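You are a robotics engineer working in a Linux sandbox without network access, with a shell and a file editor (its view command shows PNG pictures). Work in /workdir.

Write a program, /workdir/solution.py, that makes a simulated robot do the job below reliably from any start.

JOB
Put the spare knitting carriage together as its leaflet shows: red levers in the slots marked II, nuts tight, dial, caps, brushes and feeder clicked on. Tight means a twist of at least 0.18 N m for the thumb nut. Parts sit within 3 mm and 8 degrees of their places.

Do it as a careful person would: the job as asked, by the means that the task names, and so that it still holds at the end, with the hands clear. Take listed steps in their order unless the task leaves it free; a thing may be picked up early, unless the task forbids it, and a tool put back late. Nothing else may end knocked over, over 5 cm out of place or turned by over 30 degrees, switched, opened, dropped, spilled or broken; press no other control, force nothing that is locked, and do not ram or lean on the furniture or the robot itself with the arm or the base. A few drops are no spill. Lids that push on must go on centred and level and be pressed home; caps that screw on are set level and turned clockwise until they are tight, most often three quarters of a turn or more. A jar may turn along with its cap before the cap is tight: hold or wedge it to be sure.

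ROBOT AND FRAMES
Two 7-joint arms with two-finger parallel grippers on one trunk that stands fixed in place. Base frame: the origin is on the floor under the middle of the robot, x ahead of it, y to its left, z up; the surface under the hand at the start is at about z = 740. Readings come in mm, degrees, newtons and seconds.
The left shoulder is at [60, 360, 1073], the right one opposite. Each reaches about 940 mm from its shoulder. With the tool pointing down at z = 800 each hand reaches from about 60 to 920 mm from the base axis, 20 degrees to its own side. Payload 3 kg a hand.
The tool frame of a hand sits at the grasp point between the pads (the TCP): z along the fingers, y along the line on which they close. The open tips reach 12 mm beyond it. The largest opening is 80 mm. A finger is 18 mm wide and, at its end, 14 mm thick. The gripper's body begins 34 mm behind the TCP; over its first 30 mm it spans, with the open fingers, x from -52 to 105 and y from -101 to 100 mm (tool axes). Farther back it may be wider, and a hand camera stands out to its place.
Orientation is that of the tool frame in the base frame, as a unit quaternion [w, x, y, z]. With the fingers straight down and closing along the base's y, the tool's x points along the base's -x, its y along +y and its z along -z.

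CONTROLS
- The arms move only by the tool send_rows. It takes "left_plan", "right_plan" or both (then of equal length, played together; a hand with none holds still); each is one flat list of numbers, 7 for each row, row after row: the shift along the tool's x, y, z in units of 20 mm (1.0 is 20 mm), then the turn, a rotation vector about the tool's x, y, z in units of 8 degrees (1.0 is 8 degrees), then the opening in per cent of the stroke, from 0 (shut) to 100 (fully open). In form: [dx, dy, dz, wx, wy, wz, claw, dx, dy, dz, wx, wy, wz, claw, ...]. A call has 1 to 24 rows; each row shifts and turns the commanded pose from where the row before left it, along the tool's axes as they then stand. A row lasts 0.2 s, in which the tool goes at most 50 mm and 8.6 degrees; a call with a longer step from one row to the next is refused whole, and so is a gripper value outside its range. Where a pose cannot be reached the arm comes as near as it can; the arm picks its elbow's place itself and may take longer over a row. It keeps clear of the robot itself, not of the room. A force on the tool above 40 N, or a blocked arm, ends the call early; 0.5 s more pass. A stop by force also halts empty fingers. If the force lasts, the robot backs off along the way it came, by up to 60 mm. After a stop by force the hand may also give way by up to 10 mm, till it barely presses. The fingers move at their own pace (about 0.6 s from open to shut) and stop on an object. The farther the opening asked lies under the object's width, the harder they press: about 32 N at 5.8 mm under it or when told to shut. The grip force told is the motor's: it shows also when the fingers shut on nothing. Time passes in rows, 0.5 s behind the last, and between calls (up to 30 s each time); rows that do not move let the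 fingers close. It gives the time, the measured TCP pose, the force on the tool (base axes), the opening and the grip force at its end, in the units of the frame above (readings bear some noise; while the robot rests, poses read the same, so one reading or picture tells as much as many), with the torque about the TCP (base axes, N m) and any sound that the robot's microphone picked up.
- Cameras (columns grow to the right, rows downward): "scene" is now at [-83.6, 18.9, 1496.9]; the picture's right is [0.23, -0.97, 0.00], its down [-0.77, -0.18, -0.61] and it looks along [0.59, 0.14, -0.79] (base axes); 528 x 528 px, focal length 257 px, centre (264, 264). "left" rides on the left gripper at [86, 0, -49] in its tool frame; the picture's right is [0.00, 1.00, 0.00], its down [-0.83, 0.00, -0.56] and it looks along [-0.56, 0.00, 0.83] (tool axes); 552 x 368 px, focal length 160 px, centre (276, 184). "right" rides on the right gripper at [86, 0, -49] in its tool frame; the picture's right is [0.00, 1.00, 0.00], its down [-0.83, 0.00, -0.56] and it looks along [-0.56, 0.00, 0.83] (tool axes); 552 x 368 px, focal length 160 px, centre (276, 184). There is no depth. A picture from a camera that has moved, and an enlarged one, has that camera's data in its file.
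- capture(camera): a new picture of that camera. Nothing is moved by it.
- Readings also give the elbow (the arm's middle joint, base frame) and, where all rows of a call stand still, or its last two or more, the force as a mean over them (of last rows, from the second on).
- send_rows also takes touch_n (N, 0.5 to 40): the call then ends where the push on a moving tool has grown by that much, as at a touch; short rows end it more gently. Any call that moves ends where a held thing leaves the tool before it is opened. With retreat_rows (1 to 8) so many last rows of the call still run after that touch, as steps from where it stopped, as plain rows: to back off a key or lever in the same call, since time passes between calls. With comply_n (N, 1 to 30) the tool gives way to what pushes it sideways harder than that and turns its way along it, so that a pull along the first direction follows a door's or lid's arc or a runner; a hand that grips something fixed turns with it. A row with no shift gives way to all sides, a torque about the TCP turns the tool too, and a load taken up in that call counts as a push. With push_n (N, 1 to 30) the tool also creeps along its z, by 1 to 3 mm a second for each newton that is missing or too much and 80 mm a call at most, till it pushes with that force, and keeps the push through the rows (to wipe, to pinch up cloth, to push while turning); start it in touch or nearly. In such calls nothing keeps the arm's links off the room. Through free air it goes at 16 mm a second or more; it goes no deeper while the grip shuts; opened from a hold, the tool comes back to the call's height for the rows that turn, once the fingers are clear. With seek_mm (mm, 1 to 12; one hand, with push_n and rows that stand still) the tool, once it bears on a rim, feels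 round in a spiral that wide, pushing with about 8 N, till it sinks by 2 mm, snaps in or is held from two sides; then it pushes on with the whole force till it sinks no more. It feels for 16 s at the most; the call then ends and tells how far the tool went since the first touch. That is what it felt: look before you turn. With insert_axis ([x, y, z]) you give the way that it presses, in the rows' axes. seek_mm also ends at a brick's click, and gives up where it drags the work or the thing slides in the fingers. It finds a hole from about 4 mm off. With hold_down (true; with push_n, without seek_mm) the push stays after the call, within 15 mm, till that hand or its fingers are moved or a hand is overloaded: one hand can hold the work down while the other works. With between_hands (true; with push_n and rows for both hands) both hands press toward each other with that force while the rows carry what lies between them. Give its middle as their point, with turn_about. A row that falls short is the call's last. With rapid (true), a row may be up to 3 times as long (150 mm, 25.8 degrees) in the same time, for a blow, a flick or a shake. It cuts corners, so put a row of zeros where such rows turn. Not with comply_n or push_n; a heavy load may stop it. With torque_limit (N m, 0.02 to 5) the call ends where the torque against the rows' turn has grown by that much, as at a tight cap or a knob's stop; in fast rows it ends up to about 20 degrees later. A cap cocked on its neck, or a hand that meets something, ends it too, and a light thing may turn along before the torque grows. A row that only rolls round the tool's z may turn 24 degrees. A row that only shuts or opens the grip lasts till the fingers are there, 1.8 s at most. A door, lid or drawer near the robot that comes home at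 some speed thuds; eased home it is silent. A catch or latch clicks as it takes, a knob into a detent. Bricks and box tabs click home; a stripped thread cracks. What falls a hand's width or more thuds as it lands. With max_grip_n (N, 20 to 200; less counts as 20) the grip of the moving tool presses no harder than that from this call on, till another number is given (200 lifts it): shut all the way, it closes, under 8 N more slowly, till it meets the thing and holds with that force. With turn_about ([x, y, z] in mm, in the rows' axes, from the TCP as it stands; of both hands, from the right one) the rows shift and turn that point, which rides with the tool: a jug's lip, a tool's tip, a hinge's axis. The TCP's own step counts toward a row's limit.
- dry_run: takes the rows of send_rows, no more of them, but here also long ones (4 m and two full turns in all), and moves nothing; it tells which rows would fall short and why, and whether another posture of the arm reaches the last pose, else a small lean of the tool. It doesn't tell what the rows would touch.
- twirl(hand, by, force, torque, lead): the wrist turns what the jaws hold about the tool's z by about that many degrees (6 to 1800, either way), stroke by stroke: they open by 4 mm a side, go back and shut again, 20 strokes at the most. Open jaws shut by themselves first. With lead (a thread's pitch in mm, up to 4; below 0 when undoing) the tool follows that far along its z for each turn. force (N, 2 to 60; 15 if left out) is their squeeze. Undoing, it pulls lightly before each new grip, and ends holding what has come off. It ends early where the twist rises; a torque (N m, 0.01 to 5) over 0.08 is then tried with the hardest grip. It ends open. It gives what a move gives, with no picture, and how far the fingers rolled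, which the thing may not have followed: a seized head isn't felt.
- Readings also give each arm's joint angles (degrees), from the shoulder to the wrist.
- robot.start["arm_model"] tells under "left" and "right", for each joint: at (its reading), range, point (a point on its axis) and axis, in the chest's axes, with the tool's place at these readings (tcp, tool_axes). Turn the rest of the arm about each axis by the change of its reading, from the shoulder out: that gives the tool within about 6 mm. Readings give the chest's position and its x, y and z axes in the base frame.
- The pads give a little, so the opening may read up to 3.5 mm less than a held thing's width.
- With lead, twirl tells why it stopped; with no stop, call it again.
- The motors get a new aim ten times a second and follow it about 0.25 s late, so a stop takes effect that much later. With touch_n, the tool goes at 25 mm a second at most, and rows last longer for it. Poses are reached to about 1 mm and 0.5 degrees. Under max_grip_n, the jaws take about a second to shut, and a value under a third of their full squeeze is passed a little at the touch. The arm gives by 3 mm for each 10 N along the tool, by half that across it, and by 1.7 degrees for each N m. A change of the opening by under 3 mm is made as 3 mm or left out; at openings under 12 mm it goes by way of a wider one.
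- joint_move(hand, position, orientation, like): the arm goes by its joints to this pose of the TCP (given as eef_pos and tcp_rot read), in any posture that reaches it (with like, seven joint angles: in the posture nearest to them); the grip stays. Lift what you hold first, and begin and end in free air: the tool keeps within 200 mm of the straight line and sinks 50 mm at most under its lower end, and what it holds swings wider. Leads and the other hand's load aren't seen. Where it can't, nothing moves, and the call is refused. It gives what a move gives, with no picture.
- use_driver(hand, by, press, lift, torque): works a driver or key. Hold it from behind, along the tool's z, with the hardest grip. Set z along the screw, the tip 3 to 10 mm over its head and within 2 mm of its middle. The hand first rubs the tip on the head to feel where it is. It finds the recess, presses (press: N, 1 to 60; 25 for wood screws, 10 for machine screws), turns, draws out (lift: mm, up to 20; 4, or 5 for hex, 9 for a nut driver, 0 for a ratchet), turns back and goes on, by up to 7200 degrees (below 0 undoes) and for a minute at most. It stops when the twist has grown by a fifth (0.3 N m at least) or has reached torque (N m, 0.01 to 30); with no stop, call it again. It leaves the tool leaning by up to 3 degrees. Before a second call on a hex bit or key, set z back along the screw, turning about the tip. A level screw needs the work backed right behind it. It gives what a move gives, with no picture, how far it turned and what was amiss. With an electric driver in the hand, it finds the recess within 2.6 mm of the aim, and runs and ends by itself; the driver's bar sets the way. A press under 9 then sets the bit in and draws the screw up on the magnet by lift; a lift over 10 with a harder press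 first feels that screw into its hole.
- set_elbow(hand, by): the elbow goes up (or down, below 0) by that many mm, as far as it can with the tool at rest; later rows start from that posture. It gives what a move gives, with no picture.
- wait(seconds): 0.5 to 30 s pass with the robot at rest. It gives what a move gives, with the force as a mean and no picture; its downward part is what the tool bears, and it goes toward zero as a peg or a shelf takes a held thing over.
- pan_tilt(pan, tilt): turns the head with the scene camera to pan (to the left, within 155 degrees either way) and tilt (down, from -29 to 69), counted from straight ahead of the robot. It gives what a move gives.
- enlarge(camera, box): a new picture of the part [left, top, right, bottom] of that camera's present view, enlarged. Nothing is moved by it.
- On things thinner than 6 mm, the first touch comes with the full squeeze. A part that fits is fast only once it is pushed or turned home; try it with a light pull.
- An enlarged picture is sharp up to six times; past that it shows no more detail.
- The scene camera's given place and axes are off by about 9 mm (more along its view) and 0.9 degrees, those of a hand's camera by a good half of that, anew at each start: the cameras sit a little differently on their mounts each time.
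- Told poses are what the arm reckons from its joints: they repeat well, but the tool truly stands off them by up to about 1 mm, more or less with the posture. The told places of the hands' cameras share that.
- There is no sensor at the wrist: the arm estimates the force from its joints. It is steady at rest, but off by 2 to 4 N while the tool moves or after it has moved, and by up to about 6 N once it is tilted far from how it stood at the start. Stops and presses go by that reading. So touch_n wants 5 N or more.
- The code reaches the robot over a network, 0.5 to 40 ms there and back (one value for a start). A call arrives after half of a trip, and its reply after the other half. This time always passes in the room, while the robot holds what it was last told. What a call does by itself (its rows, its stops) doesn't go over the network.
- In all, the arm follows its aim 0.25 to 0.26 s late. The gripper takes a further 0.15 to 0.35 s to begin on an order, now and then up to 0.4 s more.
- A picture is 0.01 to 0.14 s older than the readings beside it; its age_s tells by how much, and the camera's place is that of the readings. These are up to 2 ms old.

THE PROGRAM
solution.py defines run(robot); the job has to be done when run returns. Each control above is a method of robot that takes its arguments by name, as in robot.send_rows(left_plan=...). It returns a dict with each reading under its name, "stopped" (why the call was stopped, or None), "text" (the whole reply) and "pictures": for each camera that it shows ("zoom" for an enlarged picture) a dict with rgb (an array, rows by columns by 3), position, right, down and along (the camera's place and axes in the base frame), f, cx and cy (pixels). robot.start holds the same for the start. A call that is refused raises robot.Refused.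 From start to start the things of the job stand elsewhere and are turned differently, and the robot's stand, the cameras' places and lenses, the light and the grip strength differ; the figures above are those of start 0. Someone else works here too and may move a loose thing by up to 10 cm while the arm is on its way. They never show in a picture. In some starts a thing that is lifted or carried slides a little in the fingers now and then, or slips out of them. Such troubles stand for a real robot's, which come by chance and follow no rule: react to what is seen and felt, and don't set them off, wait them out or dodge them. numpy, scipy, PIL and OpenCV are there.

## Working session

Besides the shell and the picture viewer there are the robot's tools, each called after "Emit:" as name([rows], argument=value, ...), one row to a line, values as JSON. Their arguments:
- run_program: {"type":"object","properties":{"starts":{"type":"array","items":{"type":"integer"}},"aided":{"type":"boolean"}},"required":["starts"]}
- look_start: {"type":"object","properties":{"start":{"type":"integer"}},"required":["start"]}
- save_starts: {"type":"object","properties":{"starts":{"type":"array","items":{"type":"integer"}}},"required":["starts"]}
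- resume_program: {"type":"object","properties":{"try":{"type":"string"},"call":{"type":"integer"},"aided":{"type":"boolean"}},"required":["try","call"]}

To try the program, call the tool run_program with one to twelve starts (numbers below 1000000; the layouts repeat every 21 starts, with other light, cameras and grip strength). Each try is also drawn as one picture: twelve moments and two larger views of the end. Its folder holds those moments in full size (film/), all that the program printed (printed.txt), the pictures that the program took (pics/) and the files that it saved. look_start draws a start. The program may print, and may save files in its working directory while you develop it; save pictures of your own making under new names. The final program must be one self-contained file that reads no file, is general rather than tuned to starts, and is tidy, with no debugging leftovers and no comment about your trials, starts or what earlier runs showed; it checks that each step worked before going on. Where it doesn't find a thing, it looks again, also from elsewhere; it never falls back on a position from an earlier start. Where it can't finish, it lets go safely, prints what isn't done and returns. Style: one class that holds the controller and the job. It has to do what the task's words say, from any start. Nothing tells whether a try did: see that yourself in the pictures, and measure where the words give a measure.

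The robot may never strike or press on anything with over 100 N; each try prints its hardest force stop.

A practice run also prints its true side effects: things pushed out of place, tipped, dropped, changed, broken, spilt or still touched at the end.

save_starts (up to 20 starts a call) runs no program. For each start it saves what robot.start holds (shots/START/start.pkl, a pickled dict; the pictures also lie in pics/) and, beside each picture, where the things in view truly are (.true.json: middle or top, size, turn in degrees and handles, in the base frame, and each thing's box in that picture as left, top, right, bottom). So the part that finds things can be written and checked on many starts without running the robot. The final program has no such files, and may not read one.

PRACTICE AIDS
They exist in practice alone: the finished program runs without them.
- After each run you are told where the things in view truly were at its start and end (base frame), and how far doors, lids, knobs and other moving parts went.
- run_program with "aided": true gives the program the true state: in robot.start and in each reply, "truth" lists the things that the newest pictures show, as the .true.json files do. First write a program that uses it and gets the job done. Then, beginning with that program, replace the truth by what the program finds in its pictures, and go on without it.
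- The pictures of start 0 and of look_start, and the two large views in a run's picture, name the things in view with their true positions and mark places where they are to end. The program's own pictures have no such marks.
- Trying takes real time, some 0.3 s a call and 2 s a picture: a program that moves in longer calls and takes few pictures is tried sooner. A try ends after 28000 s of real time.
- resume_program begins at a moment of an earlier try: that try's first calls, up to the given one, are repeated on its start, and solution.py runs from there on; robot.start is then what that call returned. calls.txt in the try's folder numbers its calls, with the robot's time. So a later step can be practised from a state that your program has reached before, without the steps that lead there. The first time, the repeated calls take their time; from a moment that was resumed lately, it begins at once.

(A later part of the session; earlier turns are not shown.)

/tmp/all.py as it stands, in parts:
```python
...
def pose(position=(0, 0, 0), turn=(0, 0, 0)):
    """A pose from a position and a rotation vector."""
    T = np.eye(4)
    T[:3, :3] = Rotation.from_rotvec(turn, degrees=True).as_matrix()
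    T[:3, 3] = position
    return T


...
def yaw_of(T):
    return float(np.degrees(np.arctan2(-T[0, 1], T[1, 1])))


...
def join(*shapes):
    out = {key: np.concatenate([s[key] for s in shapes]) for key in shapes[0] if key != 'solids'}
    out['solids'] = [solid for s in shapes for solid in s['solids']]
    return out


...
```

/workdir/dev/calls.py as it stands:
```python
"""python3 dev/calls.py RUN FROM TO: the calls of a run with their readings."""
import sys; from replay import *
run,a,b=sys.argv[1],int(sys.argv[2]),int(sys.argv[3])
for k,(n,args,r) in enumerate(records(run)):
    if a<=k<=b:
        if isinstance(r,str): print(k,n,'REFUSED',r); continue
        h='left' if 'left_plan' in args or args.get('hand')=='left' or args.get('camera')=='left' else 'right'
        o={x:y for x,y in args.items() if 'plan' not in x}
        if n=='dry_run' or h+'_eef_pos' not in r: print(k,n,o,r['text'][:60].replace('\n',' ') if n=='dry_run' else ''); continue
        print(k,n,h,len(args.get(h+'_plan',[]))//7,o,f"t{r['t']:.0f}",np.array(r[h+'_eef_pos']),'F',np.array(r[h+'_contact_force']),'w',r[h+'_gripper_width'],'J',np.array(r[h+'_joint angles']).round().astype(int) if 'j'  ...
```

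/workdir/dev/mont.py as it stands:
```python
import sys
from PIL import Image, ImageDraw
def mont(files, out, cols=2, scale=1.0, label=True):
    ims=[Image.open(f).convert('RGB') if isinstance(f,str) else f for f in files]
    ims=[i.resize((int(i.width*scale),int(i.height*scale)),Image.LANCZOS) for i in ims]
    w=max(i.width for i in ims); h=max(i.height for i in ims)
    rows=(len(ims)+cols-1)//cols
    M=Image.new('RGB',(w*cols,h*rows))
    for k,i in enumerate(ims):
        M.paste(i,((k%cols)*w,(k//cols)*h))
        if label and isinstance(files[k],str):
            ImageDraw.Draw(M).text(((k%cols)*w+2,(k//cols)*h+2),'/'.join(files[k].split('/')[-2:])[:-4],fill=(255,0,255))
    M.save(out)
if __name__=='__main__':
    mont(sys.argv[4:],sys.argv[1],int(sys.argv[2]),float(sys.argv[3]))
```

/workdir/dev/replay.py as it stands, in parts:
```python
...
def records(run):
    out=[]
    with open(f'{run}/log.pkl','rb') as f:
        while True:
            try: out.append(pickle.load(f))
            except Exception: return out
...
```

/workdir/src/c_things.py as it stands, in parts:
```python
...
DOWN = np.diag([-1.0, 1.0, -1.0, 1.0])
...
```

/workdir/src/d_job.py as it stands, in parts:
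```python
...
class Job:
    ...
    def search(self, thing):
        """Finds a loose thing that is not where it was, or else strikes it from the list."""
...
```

```bash
cd /workdir && awk '$1<=80' runs/024_start4/notes.txt | cut -c1-200 | tail -12;  awk '$1>=255 && $1<=330' runs/024_start4/notes.txt | cut -c1-220; python3 dev/calls.py runs/024_start4 262 290 j
```

```text
 45   60s base [639.32 149.89 762.44] -0.33 leaflet [162.25 5.84 -22.00] 0.06
 45   60s stock 20 ring(484,-19) stitch cam(748,-204) nut(639,-211) stitch cam(497,-132) raising cam(420,127) cap(485,62) cap(584,-12) dial(887,-118) hold lever(856,-244) tripper(607,-54) nut(755,192)
 45   60s MOVE 0 nut fetch left cost 25.16 [0 0 0] from [754.52 192.45 740.37] to [695.00 345.00 740.44] tilts 0.00 0.00
 51  103s sight score 0.92 share 0.90 moved [0.79 2.24 0.10] tilt 0.01
 55  109s closed 24.20 of 26 at [-0.81 0.40 -0.07] F [1.00 0.30 0.80] 36.80
 58  116s put down [-0.39 -0.25 0.03] [2.00 -0.70 1.20] 24.20  
 61  120s MOVE 0 stitch cam fit left cost 2.94 [0 0 0] from [496.85 -131.95 740.36] to [633.53 185.93 762.44] tilts 0.00 0.00
 64  125s sight score 0.99 share 1.00 moved [-0.00 -0.29 -0.17] tilt 0.01
 68  131s closed 0.00 of 28 at [0.45 -0.26 -0.39] F [0.80 0.20 0.20] 26.70
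 68  131s bad grasp None [0.45 -0.26 -0.39]
 71  136s TROUBLE fit a stitch cam - the fingers did not close well on the stitch cam
 80  144s leads stitch cam [[1.06 0.58 488.82 -192.48 746.62] [0.94 179.57 489.21 -192.58 745.94] [0.83 109.61 487.28 -192.38 752.78] [0.64 112.64 488.42 -193.50 747.07]]
256  431s down [0.30 -0.68 -0.23] F [2.80 1.60 0.70] w 11.20  
260  435s seated [-0.03 0.11] 0.26 share 0.83
260  435s MOVE 7 cover fit left cost 1.62 [0 0 0] from [665.53 486.55 740.51] to [638.33 150.60 762.44] tilts 0.02 0.00
265  443s sight score 0.76 share 0.88 moved [-1.05 1.41 0.55] tilt 0.02
269  450s closed 47.50 of 48 at [0.15 -0.40 0.74] F [1.20 0.20 -0.50] 36.80
270  450s held [0.88 0.69] vs plan [0.67 -0.03 0.35] [-0.18 0.03 -0.13]
272  454s joints [686.90 234.50 842.40] [675.99 150.50 847.29] [15.20 33.30 -3.70 107.20 -0.20 39.40 7.80]
272  454s TROUBLE fit a cover - the left hand did not arrive (stopped in row 17 (left hand): the force on the tool passed its limit at 46 N (the readings are from after the stop); the commanded pose is now the measured o
275  462s put down [-0.84 -0.62 6.31] [1.00 0.70 0.30] 47.50 touch stops so far: 1, the hardest at 46 N
278  466s MOVE 7 cover fit left cost 10.05 [0 0 0] from [672.11 527.21 740.44] to [638.33 150.60 762.44] tilts 0.00 0.00
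281  470s sight score 0.64 share 0.86 moved [0.15 -0.47 0.42] tilt 0.05
285  477s closed 13.50 of 14 at [-0.86 -0.20 -0.46] F [0.80 0.00 0.40] 37.20
286  477s held [0.84 0.82] vs plan [0.28 0.02 -0.75] [-0.20 0.03 0.07]
288  481s joints [690.30 299.40 839.60] [675.30 150.19 849.20] [-8.90 34.00 15.20 107.80 -14.40 40.40 -81.50]
288  481s TROUBLE fit a cover - the left hand did not arrive (stopped in row 15 (left hand): the force on the tool passed its limit at 47 N (the readings are from after the stop); the commanded pose is now the measured o
291  487s put down [-0.19 1.57 2.10] [0.90 1.50 3.40] 13.50  stops so far: 2, the hardest at 47 N
294  491s MOVE 7 cover fit left cost 15.59 [0 0 0] from [647.11 477.21 740.44] to [638.33 150.60 762.44] tilts 0.00 0.00
298  499s sight score 0.81 share 0.82 moved [2.86 9.10 0.45] tilt 0.03
302  505s closed 13.50 of 14 at [-0.43 0.44 0.61] F [0.00 0.00 -0.30] 37.10
303  505s held [0.82 0.82] vs plan [0.19 -0.18 0.54] [-0.11 0.01 0.15]
306  510s slide 0.50 [0.33 0.15 -0.17] [0.14 -0.04 0.02] scores [1.62 1.62 1.31 1.62] width 13.50
307  510s carriage [0.04 -0.17 0.06] 0.03 share 0.67
309  516s down [0.41 -0.31 10.32] F [1.60 -2.60 -1.70] w 13.50 touch stops so far: 2, the hardest at 47 N
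313  519s slide 8.91 [0.34 0.01 -0.15] [-1.26 -4.32 0.04] scores [1.59 1.59 1.57 1.24] width 13.50
314  519s carriage [-0.04 -0.30 0.03] -0.19 share 0.72
316  525s down [0.35 -0.39 9.11] F [2.50 0.40 0.00] w 13.50 touch stops so far: 2, the hardest at 47 N
317  542s down [-0.45 -1.29 9.21] F [7.30 1.90 0.40] w 13.50  the left tool went since the first touch: [-0.8, -1.1, 0.1] | stops so far: 2, the hardest at 47 N
321  545s slide 9.77 [0.04 -0.05 -0.31] [1.48 -4.72 0.72] scores [0.62 1.11 1.54 0.84] width 13.50
322  545s carriage [0.30 -1.32 0.07] 0.04 share 0.74
324  550s down [-0.42 0.11 9.57] F [1.10 0.80 0.10] w 13.50 touch stops so far: 2, the hardest at 47 N
325  567s down [0.58 0.81 9.47] F [6.60 -2.80 3.50] w 13.50  the left tool went since the first touch: [0.4, 0.6, 0.0] | stops so far: 2, the hardest at 47 N
326  570s TROUBLE fit a cover - the cover did not go into its place
328  574s off by [-1.51 -4.13 -0.93] [32.60 13.00 6.00 151.50 23.50 19.60 55.30]
330  579s put down [0.99 0.37 1.07] [2.30 2.00 4.10] 13.50  stops so far: 2, the hardest at 47 N
262 send_rows right 19 {} t440 [ 591.8 -520.6 1100.7] F [-0.4  1.7 -0.6] w 20.2 J [-57   0  41 114   0  66 -17]  
263 dry_run {} every row is in reach
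264 send_rows left 11 {} t443 [700.5 475.5 832.9] F [ 0.7  1.6 -1.1] w 62.2 J [ -8  36  -3 104   2  40 -28]  
265 enlarge {'camera': 'left', 'box': [118, 60, 430, 269]} 
266 send_rows left 3 {} t445 [699.6 476.9 814.9] F [ 1.   0.7 -1.2] w 62.2 J [ -8  38  -2 104   2  39 -30]  
267 send_rows left 9 {'touch_n': 9} t447 [700.3 476.8 782.2] F [0.9 0.8 0.2] w 62.2 J [ -9  42  -2 102   2  36 -30]  
268 send_rows left 3 {'touch_n': 9} t448 [699.9 476.6 779.3] F [ 1.3  1.  -0.2] w 62.2 J [ -9  42  -2 102   3  36 -30]  
269 send_rows left 3 {} t450 [699.9 476.4 779.3] F [ 1.2  0.2 -0.5] w 47.5 J [ -9  42  -2 102   3  35 -30]  
270 enlarge {'camera': 'left', 'box': [35, 37, 518, 360]} 
271 dry_run {} every row is in reach
272 send_rows left 21 {} t454 [686.9 234.5 842.4] F [ 1.5  3.4 -1.1] w 48.2 J [ 15  33  -4 107   0  39   8] stopped in row 17 (left hand): the force on the tool passed its limit  
273 dry_run {} every row is in reach
274 send_rows left 18 {} t459 [707.1 515.  798.9] F [ 1.2  0.  -0.7] w 47.5 J [-12  42  -2  99   2  39 -32]  
275 send_rows left 13 {'touch_n': 7} t462 [707.2 515.3 784.6] F [1.  0.7 0.3] w 47.5 J [-12  44  -2  99   2  37 -32] stopped in row 11 (left hand): the force on the tool changed by as muc 
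276 send_rows left 3 {} t463 [707.3 515.4 784.6] F [1.5 0.  0.6] w 61.5 J [-12  44  -2  98   2  38 -32]  
277 send_rows left 4 {} t464 [707.4 515.2 792.6] F [1.4 0.2 0.4] w 61.5 J [-12  43  -2  99   2  39 -32]  
278 send_rows left 4 {} t466 [707.5 515.  839.3] F [ 0.3  1.  -0.8] w 61.5 J [-12  38  -2 100   2  43 -32]  
279 dry_run {} every row is in reach
280 send_rows left 17 {} t470 [707.5 516.3 836.1] F [0.9 0.7 1.1] w 27.5 J [ -28   39   16   99  -14   44 -113]  
281 enlarge {'camera': 'left', 'box': [96, 51, 410, 261]} 
282 send_rows left 3 {} t472 [706.9 515.5 817. ] F [ 1.8  0.  -0.3] w 27.5 J [ -27   41   15   99  -15   42 -113]  
283 send_rows left 9 {'touch_n': 9} t474 [707.2 515.6 783.6] F [0.7 0.4 0. ] w 27.5 J [ -26   45   14   98  -16   39 -112]  
284 send_rows left 3 {'touch_n': 9} t475 [706.6 515.1 781. ] F [0.8 0.3 0.1] w 27.5 J [ -26   45   14   98  -16   39 -112]  
285 send_rows left 3 {} t477 [706.6 515.1 780.9] F [0.8 0.  0.4] w 13.5 J [ -26   45   14   98  -16   39 -112]  
286 enlarge {'camera': 'left', 'box': [48, 58, 429, 311]} 
287 dry_run {} every row is in reach
288 send_rows left 22 {} t481 [690.3 299.4 839.6] F [ 1.6  0.5 -0.8] w 13.5 J [ -9  34  15 108 -14  40 -82] stopped in row 15 (left hand): the force on the tool passed its limit  
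289 dry_run {} every row is in reach
290 send_rows left 12 {} t484 [681.2 467.7 803.5] F [ 1.7 -1.  -1.5] w 13.5 J [ -24   38   14  108  -16   36 -106]  
```

```bash
cd /workdir && grep -A12 "MOVE [34] " runs/024_start16/notes.txt | cut -c1-200 | head -50; grep "LOCATED handle\|^ .. .*red\|base" runs/024_start16/notes.txt | head -5 | cut -c1-200; echo; cat runs/024_start19/notes.txt | cut -c1-200; python3 dev/calls.py runs/024_start19 27 59 j
```

```text
143  250s MOVE 3 hold lever fit left cost 2.55 [0 0 0] from [555.19 -54.34 740.33] to [630.27 338.01 762.41] tilts 0.02 0.02
146  256s sight score 0.87 share 0.99 moved [-0.85 -0.52 -0.12] tilt 0.05
150  262s closed 11.50 of 12 at [0.47 0.38 0.40] F [1.00 1.70 -0.20] 27.10
151  262s held [0.97 0.99] vs plan [-0.94 -0.22 0.62] [0.27 -0.81 0.10]
155  269s slide 4.99 [-4.45 0.05 -1.71] [-0.00 1.27 -0.58] scores [0.78 1.09 1.10 1.18] width 10.80
156  269s carriage [0.41 0.53 0.29] 0.12 share 0.85
157  272s down [0.38 0.85 12.70] F [-0.40 3.00 -0.40] w 10.80 touch 
161  274s slide 0.75 [-0.33 -0.01 -0.51] [0.09 1.29 -0.35] scores [1.18 1.49 1.46 1.41] width 10.80
162  274s carriage [-0.30 -0.22 0.35] 0.00 share 0.86
163  277s down [0.37 1.07 12.60] F [-0.40 1.60 1.10] w 10.80 touch 
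164  291s down [-13.13 0.37 -14.80] F [0.60 0.90 0.00] w 10.80  it sank and bears again, or is held from two sides; the commanded pos the left tool went since the first touch: [-13.7, -0.6, -27.3]
168  295s seated [2.23 -0.37] -0.50 share 0.67
168  295s MOVE 4 hold lever fetch right cost 43.48 [44 0 -8] from [872.59 7.67 740.21] to [695.00 45.00 740.37] tilts 0.01 0.00
174  307s sight score 0.74 share 0.84 moved [-0.41 -0.62 -0.03] tilt 0.02
178  314s closed 11.50 of 12 at [-0.87 0.01 0.63] F [-0.20 -2.90 2.90] 27.00
181  320s put down [-1.05 0.42 -0.09] [-0.80 -2.90 4.00] 11.50  
185  326s MOVE 4 hold lever fit left cost 0.84 [0 0 0] from [695.00 45.00 740.37] to [630.10 162.32 762.33] tilts 0.00 0.02
191  339s sight score 0.78 share 0.99 moved [0.41 0.81 -0.14] tilt 0.01
195  346s closed 10.50 of 11 at [0.40 -0.00 -0.33] F [0.50 2.00 -0.60] 27.10
196  346s held [1.00 1.00] vs plan [-0.78 -0.13 -0.03] [0.47 0.48 -0.04]
199  349s slide 0.36 [0.28 0.02 -0.12] [-0.33 -0.15 -0.20] scores [1.88 1.89 1.88 1.90] width 10.50
200  349s carriage [0.67 -1.09 -0.22] -0.09 share 0.88
202  353s down [-0.26 0.11 -0.59] F [0.00 1.50 2.10] w 10.50  
206  357s seated [-0.16 0.23] 0.38 share 0.98
206  357s MOVE 5 slip lever fit left cost 2.16 [0 0 0] from [470.81 236.59 740.18] to [700.32 337.01 762.41] tilts 0.01 0.02
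209  361s sight score 0.89 share 0.98 moved [-0.26 -0.12 -0.01] tilt 0.05
213  368s closed 11.50 of 12 at [-0.38 0.55 0.04] F [1.60 2.50 0.10] 27.10
214  368s held [0.97 0.98] vs plan [-0.20 0.06 0.21] [0.89 -1.69 0.78]
217  372s slide 0.30 [0.19 -0.00 -0.07] [-0.05 0.18 -0.22] scores [1.91 1.91 1.90 1.92] width 11.50
 27   35s red -9 0.25
 27   35s red 6 0.13
 44   60s base [639.29 250.03 762.37] -0.17 leaflet [158.04 47.12 -22.03] 0.92
351  589s LOCATED handle 0.89 tilt 0.20 yaw 124.08 [871.97 593.01 766.57]
365  620s LOCATED handle 0.90 tilt 0.18 yaw 124.06 [871.97 592.91 766.57]

 30   39s red -9 0.21
 30   39s red 6 0.11
 59   83s END real 76.85 cpu 18.52
27 enlarge {'camera': 'left', 'box': [97, 19, 456, 258]} 
28 dry_run {} every row is in reach
29 send_rows left 18 {} t39 [695.7 136.7 909.9] F [0.5 0.8 1.2] w 80.0 J [  5  33  16  97 -11  51 -23]  
30 enlarge {'camera': 'left', 'box': [114, 0, 459, 230]} 
31 dry_run {} every row is in reach
32 send_rows left 15 {} t44 [ 588.7  560.2 1100.1] F [ 0.8  1.  -0.1] w 80.0 J [-19   2  -2 112   0  66 -21]  
33 dry_run {} every row is in reach
34 send_rows right 20 {} t48 [660.6  99.7 903. ] F [-0.2 -0.8  0.7] w 80.0 J [32 54  6 60  4 72 56]  
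35 enlarge {'camera': 'right', 'box': [157, 51, 459, 252]} 
36 dry_run {} every row is in reach
37 send_rows right 12 {} t52 [684.3 144.3 920.9] F [-0.8 -1.1 -0.3] w 80.0 J [ 31  49  12  72 -12  45   6]  
38 enlarge {'camera': 'right', 'box': [123, 0, 425, 201]} 
39 dry_run {} every row is in reach
40 send_rows right 8 {} t54 [614.5  88.3 899. ] F [-0.1 -1.2  1.7] w 80.0 J [32 52 12 63 -9 81  4]  
41 enlarge {'camera': 'right', 'box': [143, 132, 411, 311]} 
42 dry_run {} every row is in reach
43 send_rows right 14 {} t58 [656.6 138.7 910.1] F [-0.7 -0.4 -0.3] w 80.0 J [ 27  56  22  58 -20  69 -62]  
44 enlarge {'camera': 'right', 'box': [100, 0, 452, 235]} 
45 dry_run {} every row is in reach
46 send_rows right 12 {} t62 [660.3 155.1 898.3] F [-1.2 -1.6  1.7] w 80.0 J [  28   54   24   67  -38   58 -108]  
47 enlarge {'camera': 'right', 'box': [124, 55, 407, 244]} 
48 dry_run {} every row is in reach
49 send_rows right 18 {} t66 [659.8 133.6 910.1] F [-1.6  0.5  0.6] w 80.0 J [ 30  55  16  59 -14  68 -24]  
50 enlarge {'camera': 'right', 'box': [65, 9, 416, 243]} 
51 dry_run {} every row is in reach
52 send_rows right 12 {} t70 [689.  149.7 916.9] F [-1.   0.  -0.4] w 80.0 J [38 55  3 58 -9 58 35]  
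53 enlarge {'camera': 'right', 'box': [120, 0, 437, 212]} 
54 dry_run {} every row is in reach
55 send_rows right 23 {} t75 [648.6 162.4 891. ] F [-0.7 -1.1  1.9] w 80.0 J [ 40  58  12  57 -38  69 -77]  
56 enlarge {'camera': 'right', 'box': [84, 38, 452, 283]} 
57 dry_run {} every row is in reach
58 send_rows right 24 {} t81 [ 596.1 -444.3 1079.9] F [-0.4  1.9  0.7] w 80.0 J [  0  -3  -8 121  -2  59 -24]  
59 send_rows right 6 {} t83 [ 588.7 -520.2 1099.4] F [-2.4 -0.4  1.5] w 80.0 J [ -5   0 -12 115   0  66 -17]  
```

```bash
cd /workdir && ls runs/024_start19/f*; ls runs/024_start19/pics | tail -8; python3 dev/mont.py /tmp/m.png 4 0.8 runs/024_start19/f0{30,35,38,41}.jpg runs/024_start16/f{151,155,161,168}.jpg runs/024_start4/f{260,265,270,307}.jpg
```

```text
runs/024_start19/f003.jpg
runs/024_start19/f007.jpg
runs/024_start19/f015.jpg
runs/024_start19/f018.jpg
runs/024_start19/f021.jpg
runs/024_start19/f024.jpg
runs/024_start19/f027.jpg
runs/024_start19/f030.jpg
runs/024_start19/f035.jpg
runs/024_start19/f038.jpg
runs/024_start19/f041.jpg
runs/024_start19/f044.jpg
runs/024_start19/f047.jpg
runs/024_start19/f050.jpg
runs/024_start19/f053.jpg
runs/024_start19/f056.jpg
runs/024_start19/film.png

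runs/024_start19/film:
00_0s.png
01_15s.png
02_22s.png
03_28s.png
04_35s.png
05_40s.png
06_54s.png
07_62s.png
08_67s.png
09_75s.png
10_81s.png
11_83s.png
055_zoom.json
055_zoom.png
058_zoom.json
058_zoom.png
062_zoom.json
062_zoom.png
066_zoom.json
066_zoom.png
```

View /tmp/m.png

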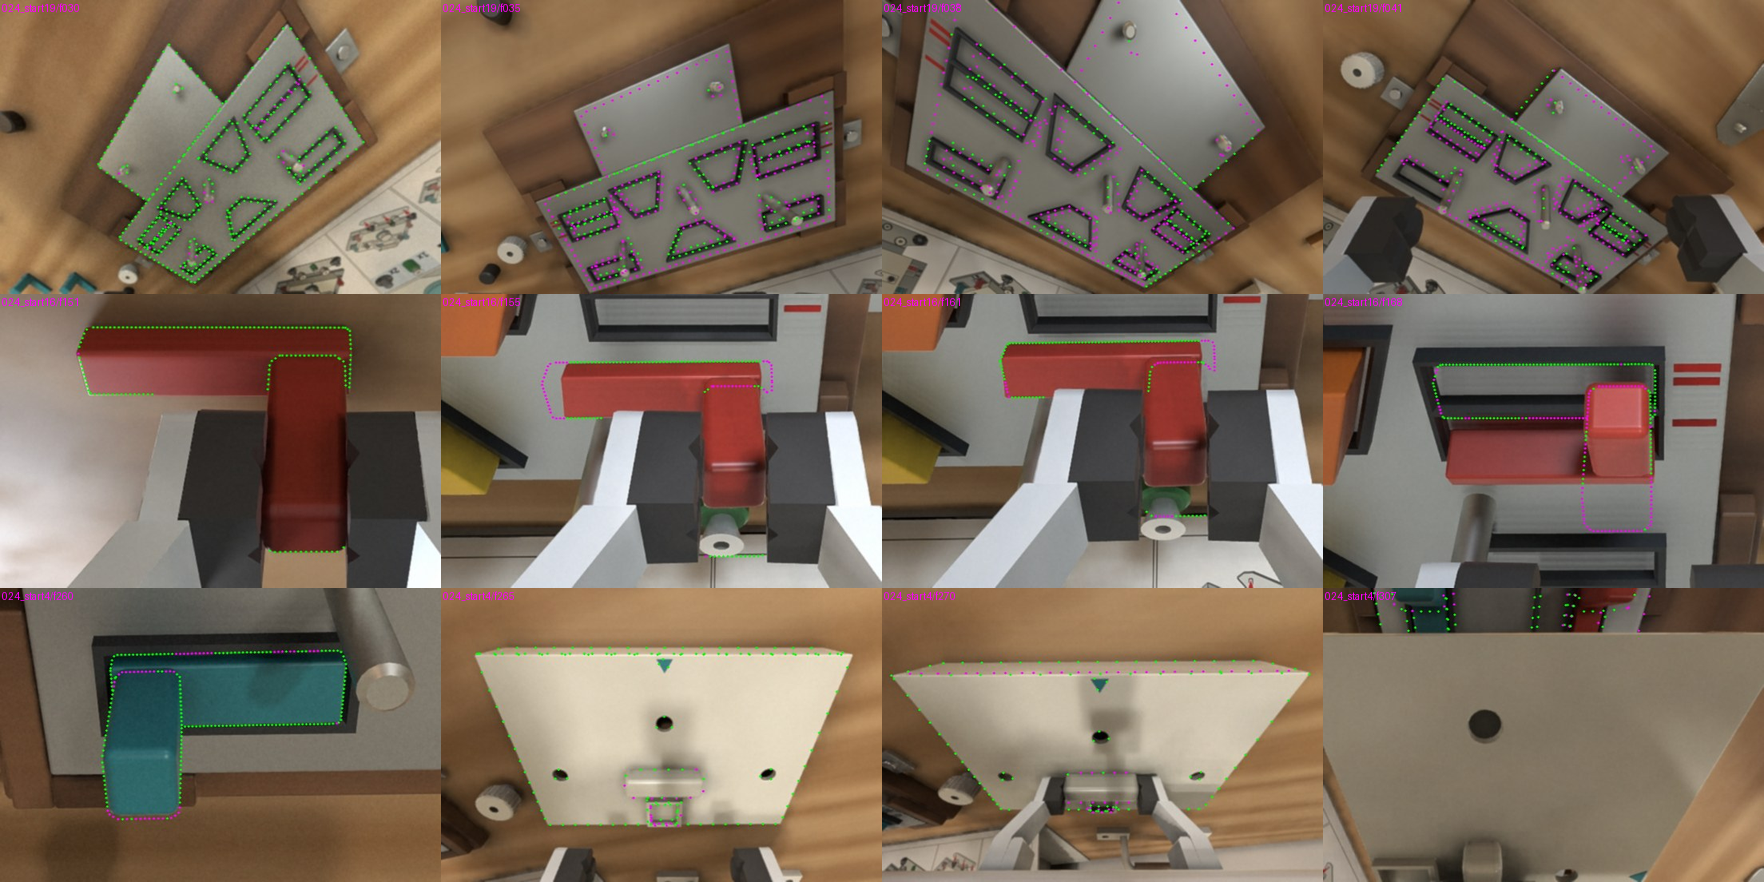

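```bash
cd /workdir/dev && cat > path.py <<'EOF'
import sys; from replay import *; from lib import *
run,k=sys.argv[1],int(sys.argv[2]); R=records(run); a=R[k][1]; h='left' if 'left_plan' in a else 'right'
p=next(R[i][2] for i in range(k-1,0,-1) if isinstance(R[i][2],dict) and h+'_eef_pos' in R[i][2]); w,x,y,z=p[h+'_tcp_rot']
T=pose(p[h+'_eef_pos'],Rotation.from_quat([x,y,z,w]).as_rotvec(degrees=True))
for i,row in enumerate(np.reshape(a[h+'_plan'],(-1,7))):
    T=T@pose(20*row[:3],8*row[3:6]); print(i+1,T[:3,3].round(),round(yaw_of(T@DOWN)),end=' | ')
print(R[k][2]['text'][:900])
EOF
python3 path.py ../runs/024_start4 272; python3 path.py ../runs/024_start4 288 | head -1; ls ../runs/024_start4/film
```

```text
1 [700. 476. 789.] -18 | 2 [698. 457. 789.] -17 | 3 [697. 438. 789.] -16 | 4 [696. 419. 795.] -15 | 5 [695. 409. 803.] -14 | 6 [694. 400. 811.] -14 | 7 [693. 381. 811.] -13 | 8 [691. 361. 823.] -12 | 9 [690. 342. 823.] -11 | 10 [688. 323. 832.] -10 | 11 [687. 304. 832.] -9 | 12 [685. 285. 832.] -8 | 13 [684. 266. 832.] -7 | 14 [682. 246. 832.] -6 | 15 [681. 227. 834.] -5 | 16 [680. 208. 838.] -4 | 17 [678. 189. 842.] -3 | 18 [677. 170. 846.] -2 | 19 [675. 151. 849.] 0 | 20 [675. 151. 849.] 0 | 21 [675. 151. 849.] 0 | t: 454.4
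left_eef_pos: [686.9, 234.5, 842.4]
left_tcp_rot: [0.005, 0.039, 0.999, 0.018]
left_contact_force: [1.5, 3.4, -1.1]
left_wrist_torque: [-0.01, 0.08, -0.14]
left_gripper_width: 48.2
left_grip_force: 37.6
left_joint angles: [15.2, 33.3, -3.7, 107.2, -0.2, 39.4, 7.8]
left_elbow: [294.9, 301.9, 1292.0]
right_eef_pos: [591.9, -520.4, 1100.8]
right_tcp_rot: [0.0, 0.0, 1.0, -0.002]
right_contact_force: [-1.4, 2.0, -0.6]
right_wrist_torque: [-0.38, -0.2, 0.09]
right_gripper_width: 20.2
right_grip_force: 0.0
right_joint angles: [-57.3, 0.1, 40.5, 114.0, -0.3, 65.9, -16.6]
right_elbow: [138.8, -383.9, 1389.0]
left joints allow a turn about the tool's z of: [250.0, -140.0]
chest position: [-0.1, 0.0, 1073.2]
chest axes: [[1.0, -0.0002, -0.0001], [0.0002, 1.0, -0.0002], [0.0001, 0.0002, 1.0]]
head pan, tilt: [10.7, 48.3]
stops so far: 1, the hardest at 46 N
stopped in row 17 (left hand): th
1 [707. 515. 790.] -108 | 2 [705. 496. 790.] -107 | 3 [703. 477. 790.] -106 | 4 [702. 457. 794.] -105 | 5 [700. 438. 797.] -104 | 6 [698. 419. 801.] -103 | 7 [697. 400. 812.] -102 | 8 [695. 381. 812.] -101 | 9 [693. 361. 824.] -100 | 10 [692. 342. 824.] -99 | 11 [690. 323. 833.] -98 | 12 [688. 304. 833.] -98 | 13 [687. 285. 833.] -97 | 14 [685. 265. 833.] -96 | 15 [683. 246. 833.] -95 | 16 [682. 227. 837.] -94 | 17 [680. 208. 840.] -93 | 18 [678. 188. 844.] -92 | 19 [677. 169. 848.] -91 | 20 [675. 150. 849.] -90 | 21 [675. 150. 849.] -90 | 22 [675. 150. 849.] -90 | t: 480.7
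00_0s.png
01_47s.png
02_109s.png
03_158s.png
04_226s.png
05_314s.png
06_391s.png
07_542s.png
08_749s.png
09_924s.png
10_1096s.png
11_1229s.png
```

View /workdir/runs/024_start4/film.png

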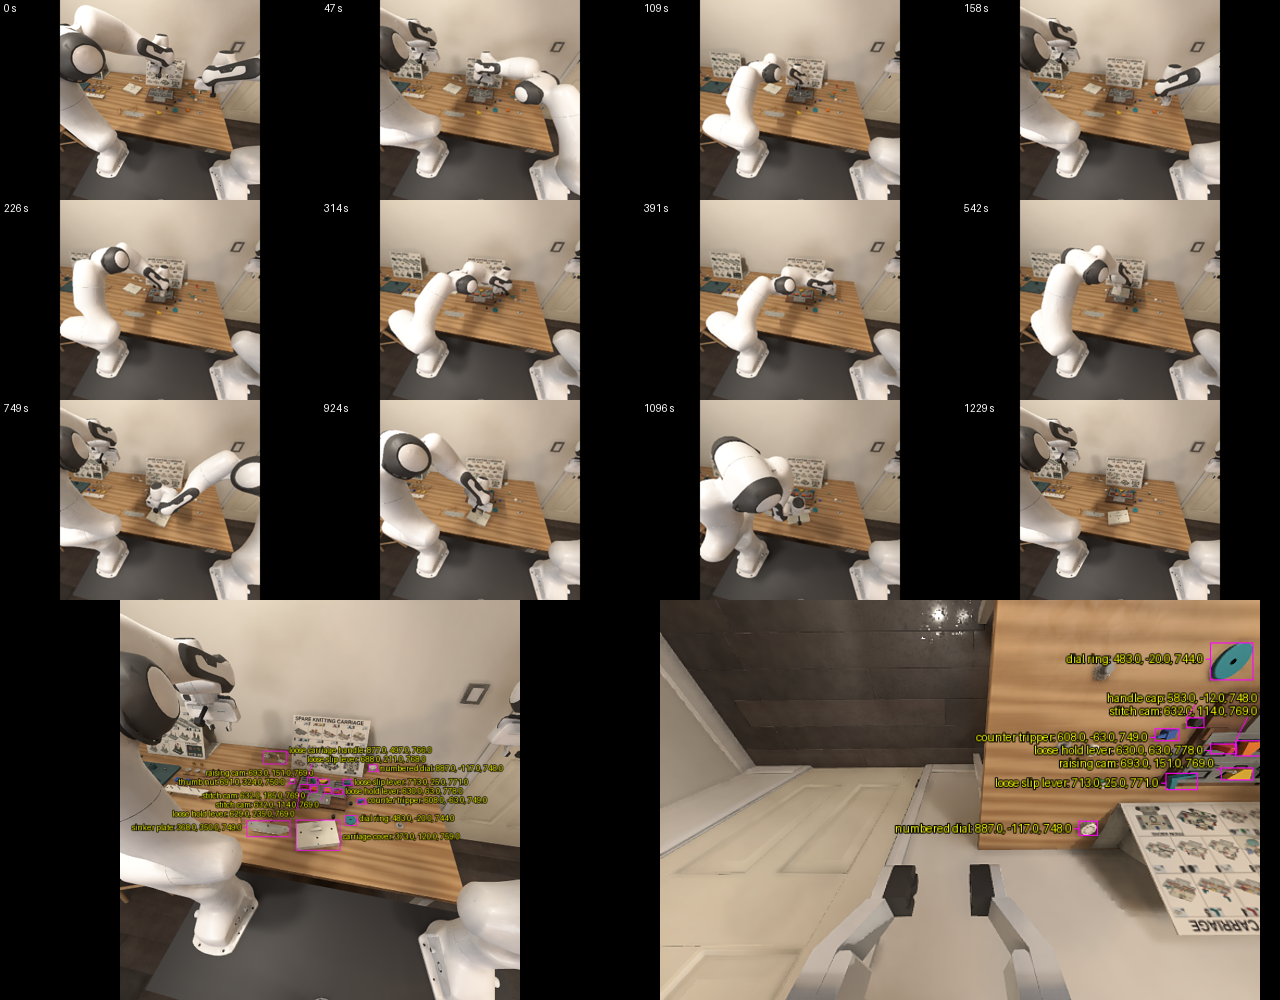

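```bash
cd /workdir && awk '/MOVE 14/{p=1} p' runs/024_start6/notes.txt | grep -v "sight\|held\|closed\|slide\|carriage" | cut -c1-300 | head -48; cat runs/02[34]*/notes.txt | awk '/MOVE/{k=$5} /seated/{print k, $NF, sqrt(substr($4,2)^2+($5+0)^2)}' | sort -k2 -n | head -14 | tr '\n' ';'; cat runs/02[34]*/notes.txt | awk '/MOVE/{k=$5} /seated/{print k, $NF, sqrt(substr($4,2)^2+($5+0)^2)}' | sort -k3 -n -r | head -8 | tr '\n' ';'; grep -h " slide" runs/02[34]*/notes.txt | awk '$4>2' | cut -c1-130
```

```text
433  781s MOVE 14 sinker plate fit left cost 3.04 [0 0 0] from [410.36 371.46 738.26] to [567.39 248.96 762.32] tilts 0.77 0.01
448  803s down [-0.60 0.52 -0.19] F [-1.50 -0.70 2.80] w 7.50  
449  804s pushed [-2.20 -0.40 -1.40]
453  809s seated [1.24 0.71] 0.10 share 0.63
453  809s MOVE 15 nut fit left cost 1.12 [0 0 0] from [732.15 68.90 740.43] to [567.97 206.26 770.33] tilts 0.01 0.01
468  831s down [-0.56 0.60 0.03] F [-1.90 0.50 5.40] w 24.60  
472  836s seated [-0.55 0.25] 0.25 share 0.86
472  836s stroke left 124.00 from 75.21
494  918s nut at [-0.81 -0.45 1.02] [[0.65 0.92] [1.02 0.93] [5.97 0.25]]
494  918s MOVE 16 nut fit left cost 3.15 [0 0 0] from [624.14 -184.12 740.40] to [568.78 292.51 770.32] tilts 0.00 0.01
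510  944s down [0.05 0.38 0.06] F [0.00 0.00 0.20] w 24.20 touch 
514  948s seated [-0.25 0.37] -0.04 share 0.92
514  948s stroke left 119.00 from 44.39
537 1025s nut at [0.04 -0.09 1.05] [[1.05 0.87] [1.41 0.87] [4.84 0.27]]
537 1025s stroke left 124.00 from 75.03
567 1090s twist 0.39 idle [0.09 0.03 -0.06 0.02 0.04] [0.06 0.14 0.02 -0.02 0.08 0.19 0.22 0.20 0.27 0.38 0.42 0.23 0.23 0.07 0.06 0.09 0.42 0.40 0.37] F [0.70 3.20 0.90] 31.00 
593 1142s twist 0.29 idle [0.16 0.15 0.13 0.22 0.15] [0.06 0.03 0.16 0.48 0.30 0.06 0.00 0.02 0.03 0.25 0.21 0.40 0.13 0.31 0.09 0.03 0.26 0.45 0.43] F [1.10 4.10 1.60] 30.90 
598 1151s nut at [0.88 -0.34 0.90] [[0.53 0.91] [0.90 0.92] [4.91 0.25]]
598 1151s stroke left 119.00 from 44.36
628 1215s twist 0.08 idle [0.06 0.15 0.11 0.07 0.03] [-0.01 -0.01 0.05 0.13 0.01 0.15 0.13 0.16 0.02 0.15 0.02 -0.01 -0.02 0.17 0.12 0.08 0.10 0.11 0.14] F [-0.60 -1.30 0.60] 31.00 
656 1274s twist 0.27 idle [0.06 0.07 0.10 0.14 0.10] [0.16 0.21 0.25 0.24 0.26 0.37 0.20 -0.03 0.10 0.30 0.29 0.24 0.14 0.17 0.04 0.00 0.17 0.33 0.39] F [-1.90 -0.20 0.00] 30.60 
682 1327s twist 0.37 idle [0.09 0.09 0.00 0.02 0.03] [0.03 0.02 0.27 0.35 0.46 0.25 0.21 0.16 0.17 0.38 0.42 0.16 0.22 0.32 0.29 -0.08 0.15 0.26 0.20] F [-2.00 0.40 0.10] 30.50 
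687 1335s nut at [-0.11 0.13 0.66] [[0.27 0.86] [0.66 0.87] [5.87 0.31]]
687 1335s MOVE 17 feeder fetch right cost 48.17 [44 0 0] from [889.82 -44.03 740.16] to [695.00 20.00 740.31] tilts 0.01 0.00
700 1361s put down [-0.07 1.36 -0.05] [-2.10 3.40 3.90] 18.90  
704 1367s MOVE 17 feeder fit left cost 0.37 [0 0 0] from [695.00 20.00 740.31] to [541.71 249.60 764.33] tilts 0.00 0.02
721 1396s down [0.25 -0.57 1.35] F [-1.90 -0.20 8.30] w 18.70  
722 1398s down [-0.15 -0.57 -0.15] F [0.00 -0.60 2.30] w 18.70 touch heard: snap
726 1403s seated [-0.19 -1.30] -0.14 share 0.99
726 1403s MOVE 18 brush fit left cost 0.17 [0 0 0] from [704.50 -62.72 740.32] to [543.95 331.28 764.31] tilts 0.01 0.02
741 1424s down [0.60 -0.49 7.14] F [-1.10 -1.20 0.50] w 15.20 touch 
748 1432s down [-0.15 -0.11 1.24] F [-2.00 1.90 5.50] w 15.20  
748 1432s down [-0.15 -0.11 1.24] F [-2.00 1.90 5.50] w 15.20  
749 1435s down [-0.05 0.29 -1.86] F [-0.10 -0.60 -0.10] w 15.40 touch heard: snap
753 1439s seated [-0.33 0.10] 0.20 share 0.71
753 1439s MOVE 19 brush fit right cost 4.53 [0 0 0] from [803.13 -115.98 740.40] to [544.23 167.66 764.35] tilts 0.01 0.02
755 1442s twisted [75.30 8.70 -95.20 114.80 9.80 66.30 -23.80]
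770 1467s down [0.08 -0.35 7.38] F [0.10 0.80 1.30] w 15.20 touch 
777 1475s down [-0.21 0.28 8.08] F [0.80 0.90 -1.30] w 15.20 touch 
779 1481s down [0.09 -1.12 0.28] F [0.50 0.10 0.80] w 15.20 touch heard: snap
783 1485s seated [0.13 -0.62] 0.03 share 0.76
785 1490s END real 1596.58 cpu 291.81
cover 0.53 1.37208;hold 0.63 0.1;sinker 0.63 1.42888;sinker 0.64 1.05513;sinker 0.65 0.987623;sinker 0.65 1.03817;sinker 0.66 1.33304;hold 0.67 2.26049;cover 0.68 0.929624;slip 0.69 0.400125;brush 0.71 0.344819;cover 0.73 0.247588;slip 0.73 0.286007;sinker 0.74 1.20702;hold 0.67 2.26049;dial 0.91 1.70485;dial 0.94 1.60562;sinker 0.63 1.42888;cover 0.79 1.39086;cover 0.53 1.37208;nut 0.88 1.364;sinker 0.66 1.33304;246  407s slide 2.98 [-0.12 0.06 2.66] [0.05 -0.73 -0.19] scores [1.27 1.74 1.75 1.39] width 17.20
 58  114s slide 2.15 [0.09 -0.05 2.10] [-0.00 0.11 -0.44] scores [1.60 1.99 1.99 1.99] width 27.10
236  396s slide 2.92 [-0.08 -0.00 2.45] [-0.23 1.02 -0.16] scores [0.86 1.84 1.85 1.85] width 17.20
534  972s slide 2.93 [-0.63 -0.04 2.81] [0.22 -0.15 0.05] scores [0.56 1.97 1.97 1.95] width 16.80
155  269s slide 4.99 [-4.45 0.05 -1.71] [-0.00 1.27 -0.58] scores [0.78 1.09 1.10 1.18] width 10.80
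293  498s slide 2.78 [-1.15 -0.04 2.42] [-0.18 0.25 -0.07] scores [1.60 1.94 1.93 1.91] width 17.10
313  519s slide 8.91 [0.34 0.01 -0.15] [-1.26 -4.32 0.04] scores [1.59 1.59 1.57 1.24] width 13.50
321  545s slide 9.77 [0.04 -0.05 -0.31] [1.48 -4.72 0.72] scores [0.62 1.11 1.54 0.84] width 13.50
352  614s slide 2.83 [-0.09 0.04 0.03] [0.48 -1.53 0.12] scores [1.11 1.12 1.11 0.89] width 47.80
360  639s slide 8.07 [0.04 0.00 -0.04] [0.98 -4.79 1.11] scores [0.88 1.19 0.93 0.91] width 47.80
401  721s slide 3.56 [0.05 -0.00 -0.10] [0.37 -1.89 -0.47] scores [1.19 1.18 1.18 0.78] width 47.80
431  777s slide 3.36 [0.01 -0.00 0.01] [-0.48 1.94 0.13] scores [1.15 1.05 1.18 0.95] width 47.80
469  846s slide 3.59 [-0.19 0.07 -0.40] [-0.85 -1.23 0.00] scores [1.16 1.35 1.04 0.95] width 13.50
478  872s slide 7.49 [0.31 0.02 0.24] [0.18 -4.17 0.36] scores [0.83 1.48 1.48 1.04] width 13.50
505  944s slide 3.26 [-0.64 0.12 0.77] [-0.68 -1.01 0.31] scores [1.17 1.20 0.97 1.22] width 47.50
513  967s slide 8.32 [-0.31 -0.04 -0.84] [-0.69 4.19 -1.16] scores [1.09 0.89 1.41 1.03] width 47.80
542 1055s slide 5.14 [-0.13 0.01 0.02] [-0.76 2.83 0.23] scores [1.18 1.30 1.31 1.00] width 47.50
551 1082s slide 5.63 [-0.08 0.06 0.86] [-0.46 3.58 0.89] scores [0.72 1.17 1.02 0.88] width 47.50
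584 1170s slide 6.19 [-0.03 0.03 -0.33] [0.76 -3.53 -0.12] scores [0.84 0.84 1.11 0.86] width 47.80
227  352s slide 5.68 [0.23 0.01 4.32] [0.28 -3.01 0.07] scores [0.80 1.91 1.87 1.88] width 48.40
```

```bash
cd /workdir && cat > dev/stats.py <<'EOF'
import sys,re,collections
S=collections.defaultdict(list)
for run in sys.argv[1:]:
    kind=None
    for l in open(run+'/notes.txt'):
        m=re.search(r'MOVE \d+ (.*?) (fit|fetch) (\w+)',l)
        if m:
            kind=m[1] if m[2]=='fit' else None
            if kind: S[kind].append([m[3][0]])
        elif kind and ' slide ' in l: S[kind][-1].append('|')
        elif kind and ' down [' in l and S[kind][-1][-1]=='|': S[kind][-1].append('%.0f'%float(l.split('[')[1].split(']')[0].split()[2]))
for k,v in S.items(): print(k.ljust(13),' '.join(''.join(x).replace('|','',1).replace('-0','0') for x in v))
EOF
python3 dev/stats.py runs/023_* runs/024_start{6,16}; python3 dev/mont.py /tmp/m.png 4 0.8 runs/024_start6/f{739,745,768,774,719,466,508}.jpg runs/023_start0/f{259,300,319,238,220}.jpg
```

```text
stitch cam    r0 r0 l0 l0 r-1 l0 l0 l0 l l0 r l0 l0 r0 l0 l0 l l0 l0
raising cam   l0 l0 l0 l0 l0 l0 l0 l0
hold lever    l0 r2|0 l0 l0 r1 r1 l0 l0 l0 l0 l0 r0 l0 l0 l13|13 l-1
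slip lever    l0 l0 l0 l0 r-1 r-1 l0 l0 l l0 l0 l0 l0 l0 l0 l0 l0
cover         l1 l1 l1 l1 l1 l1 l1 l2|2
tripper       l0 l0 l0 l0 r0 r r0 l1 l-1
ring          l0 l0 l0 l0 r0 l0 l0 l0
dial          r2 l2 r1 l2 r2 r1 l2 l1
handle        l1 l1 l1 l1 l l1 l l0
cap           l1 l2 l2 l2 l1 r1 l1 l2 l8|2 r2 l1 l2
sinker plate  l1 l0 l-1 l l0 l1 l0
nut           l0 l r0 l6|6 l0 l5|0 l0 l0
feeder        l1
brush         l7|1 r7|8
```

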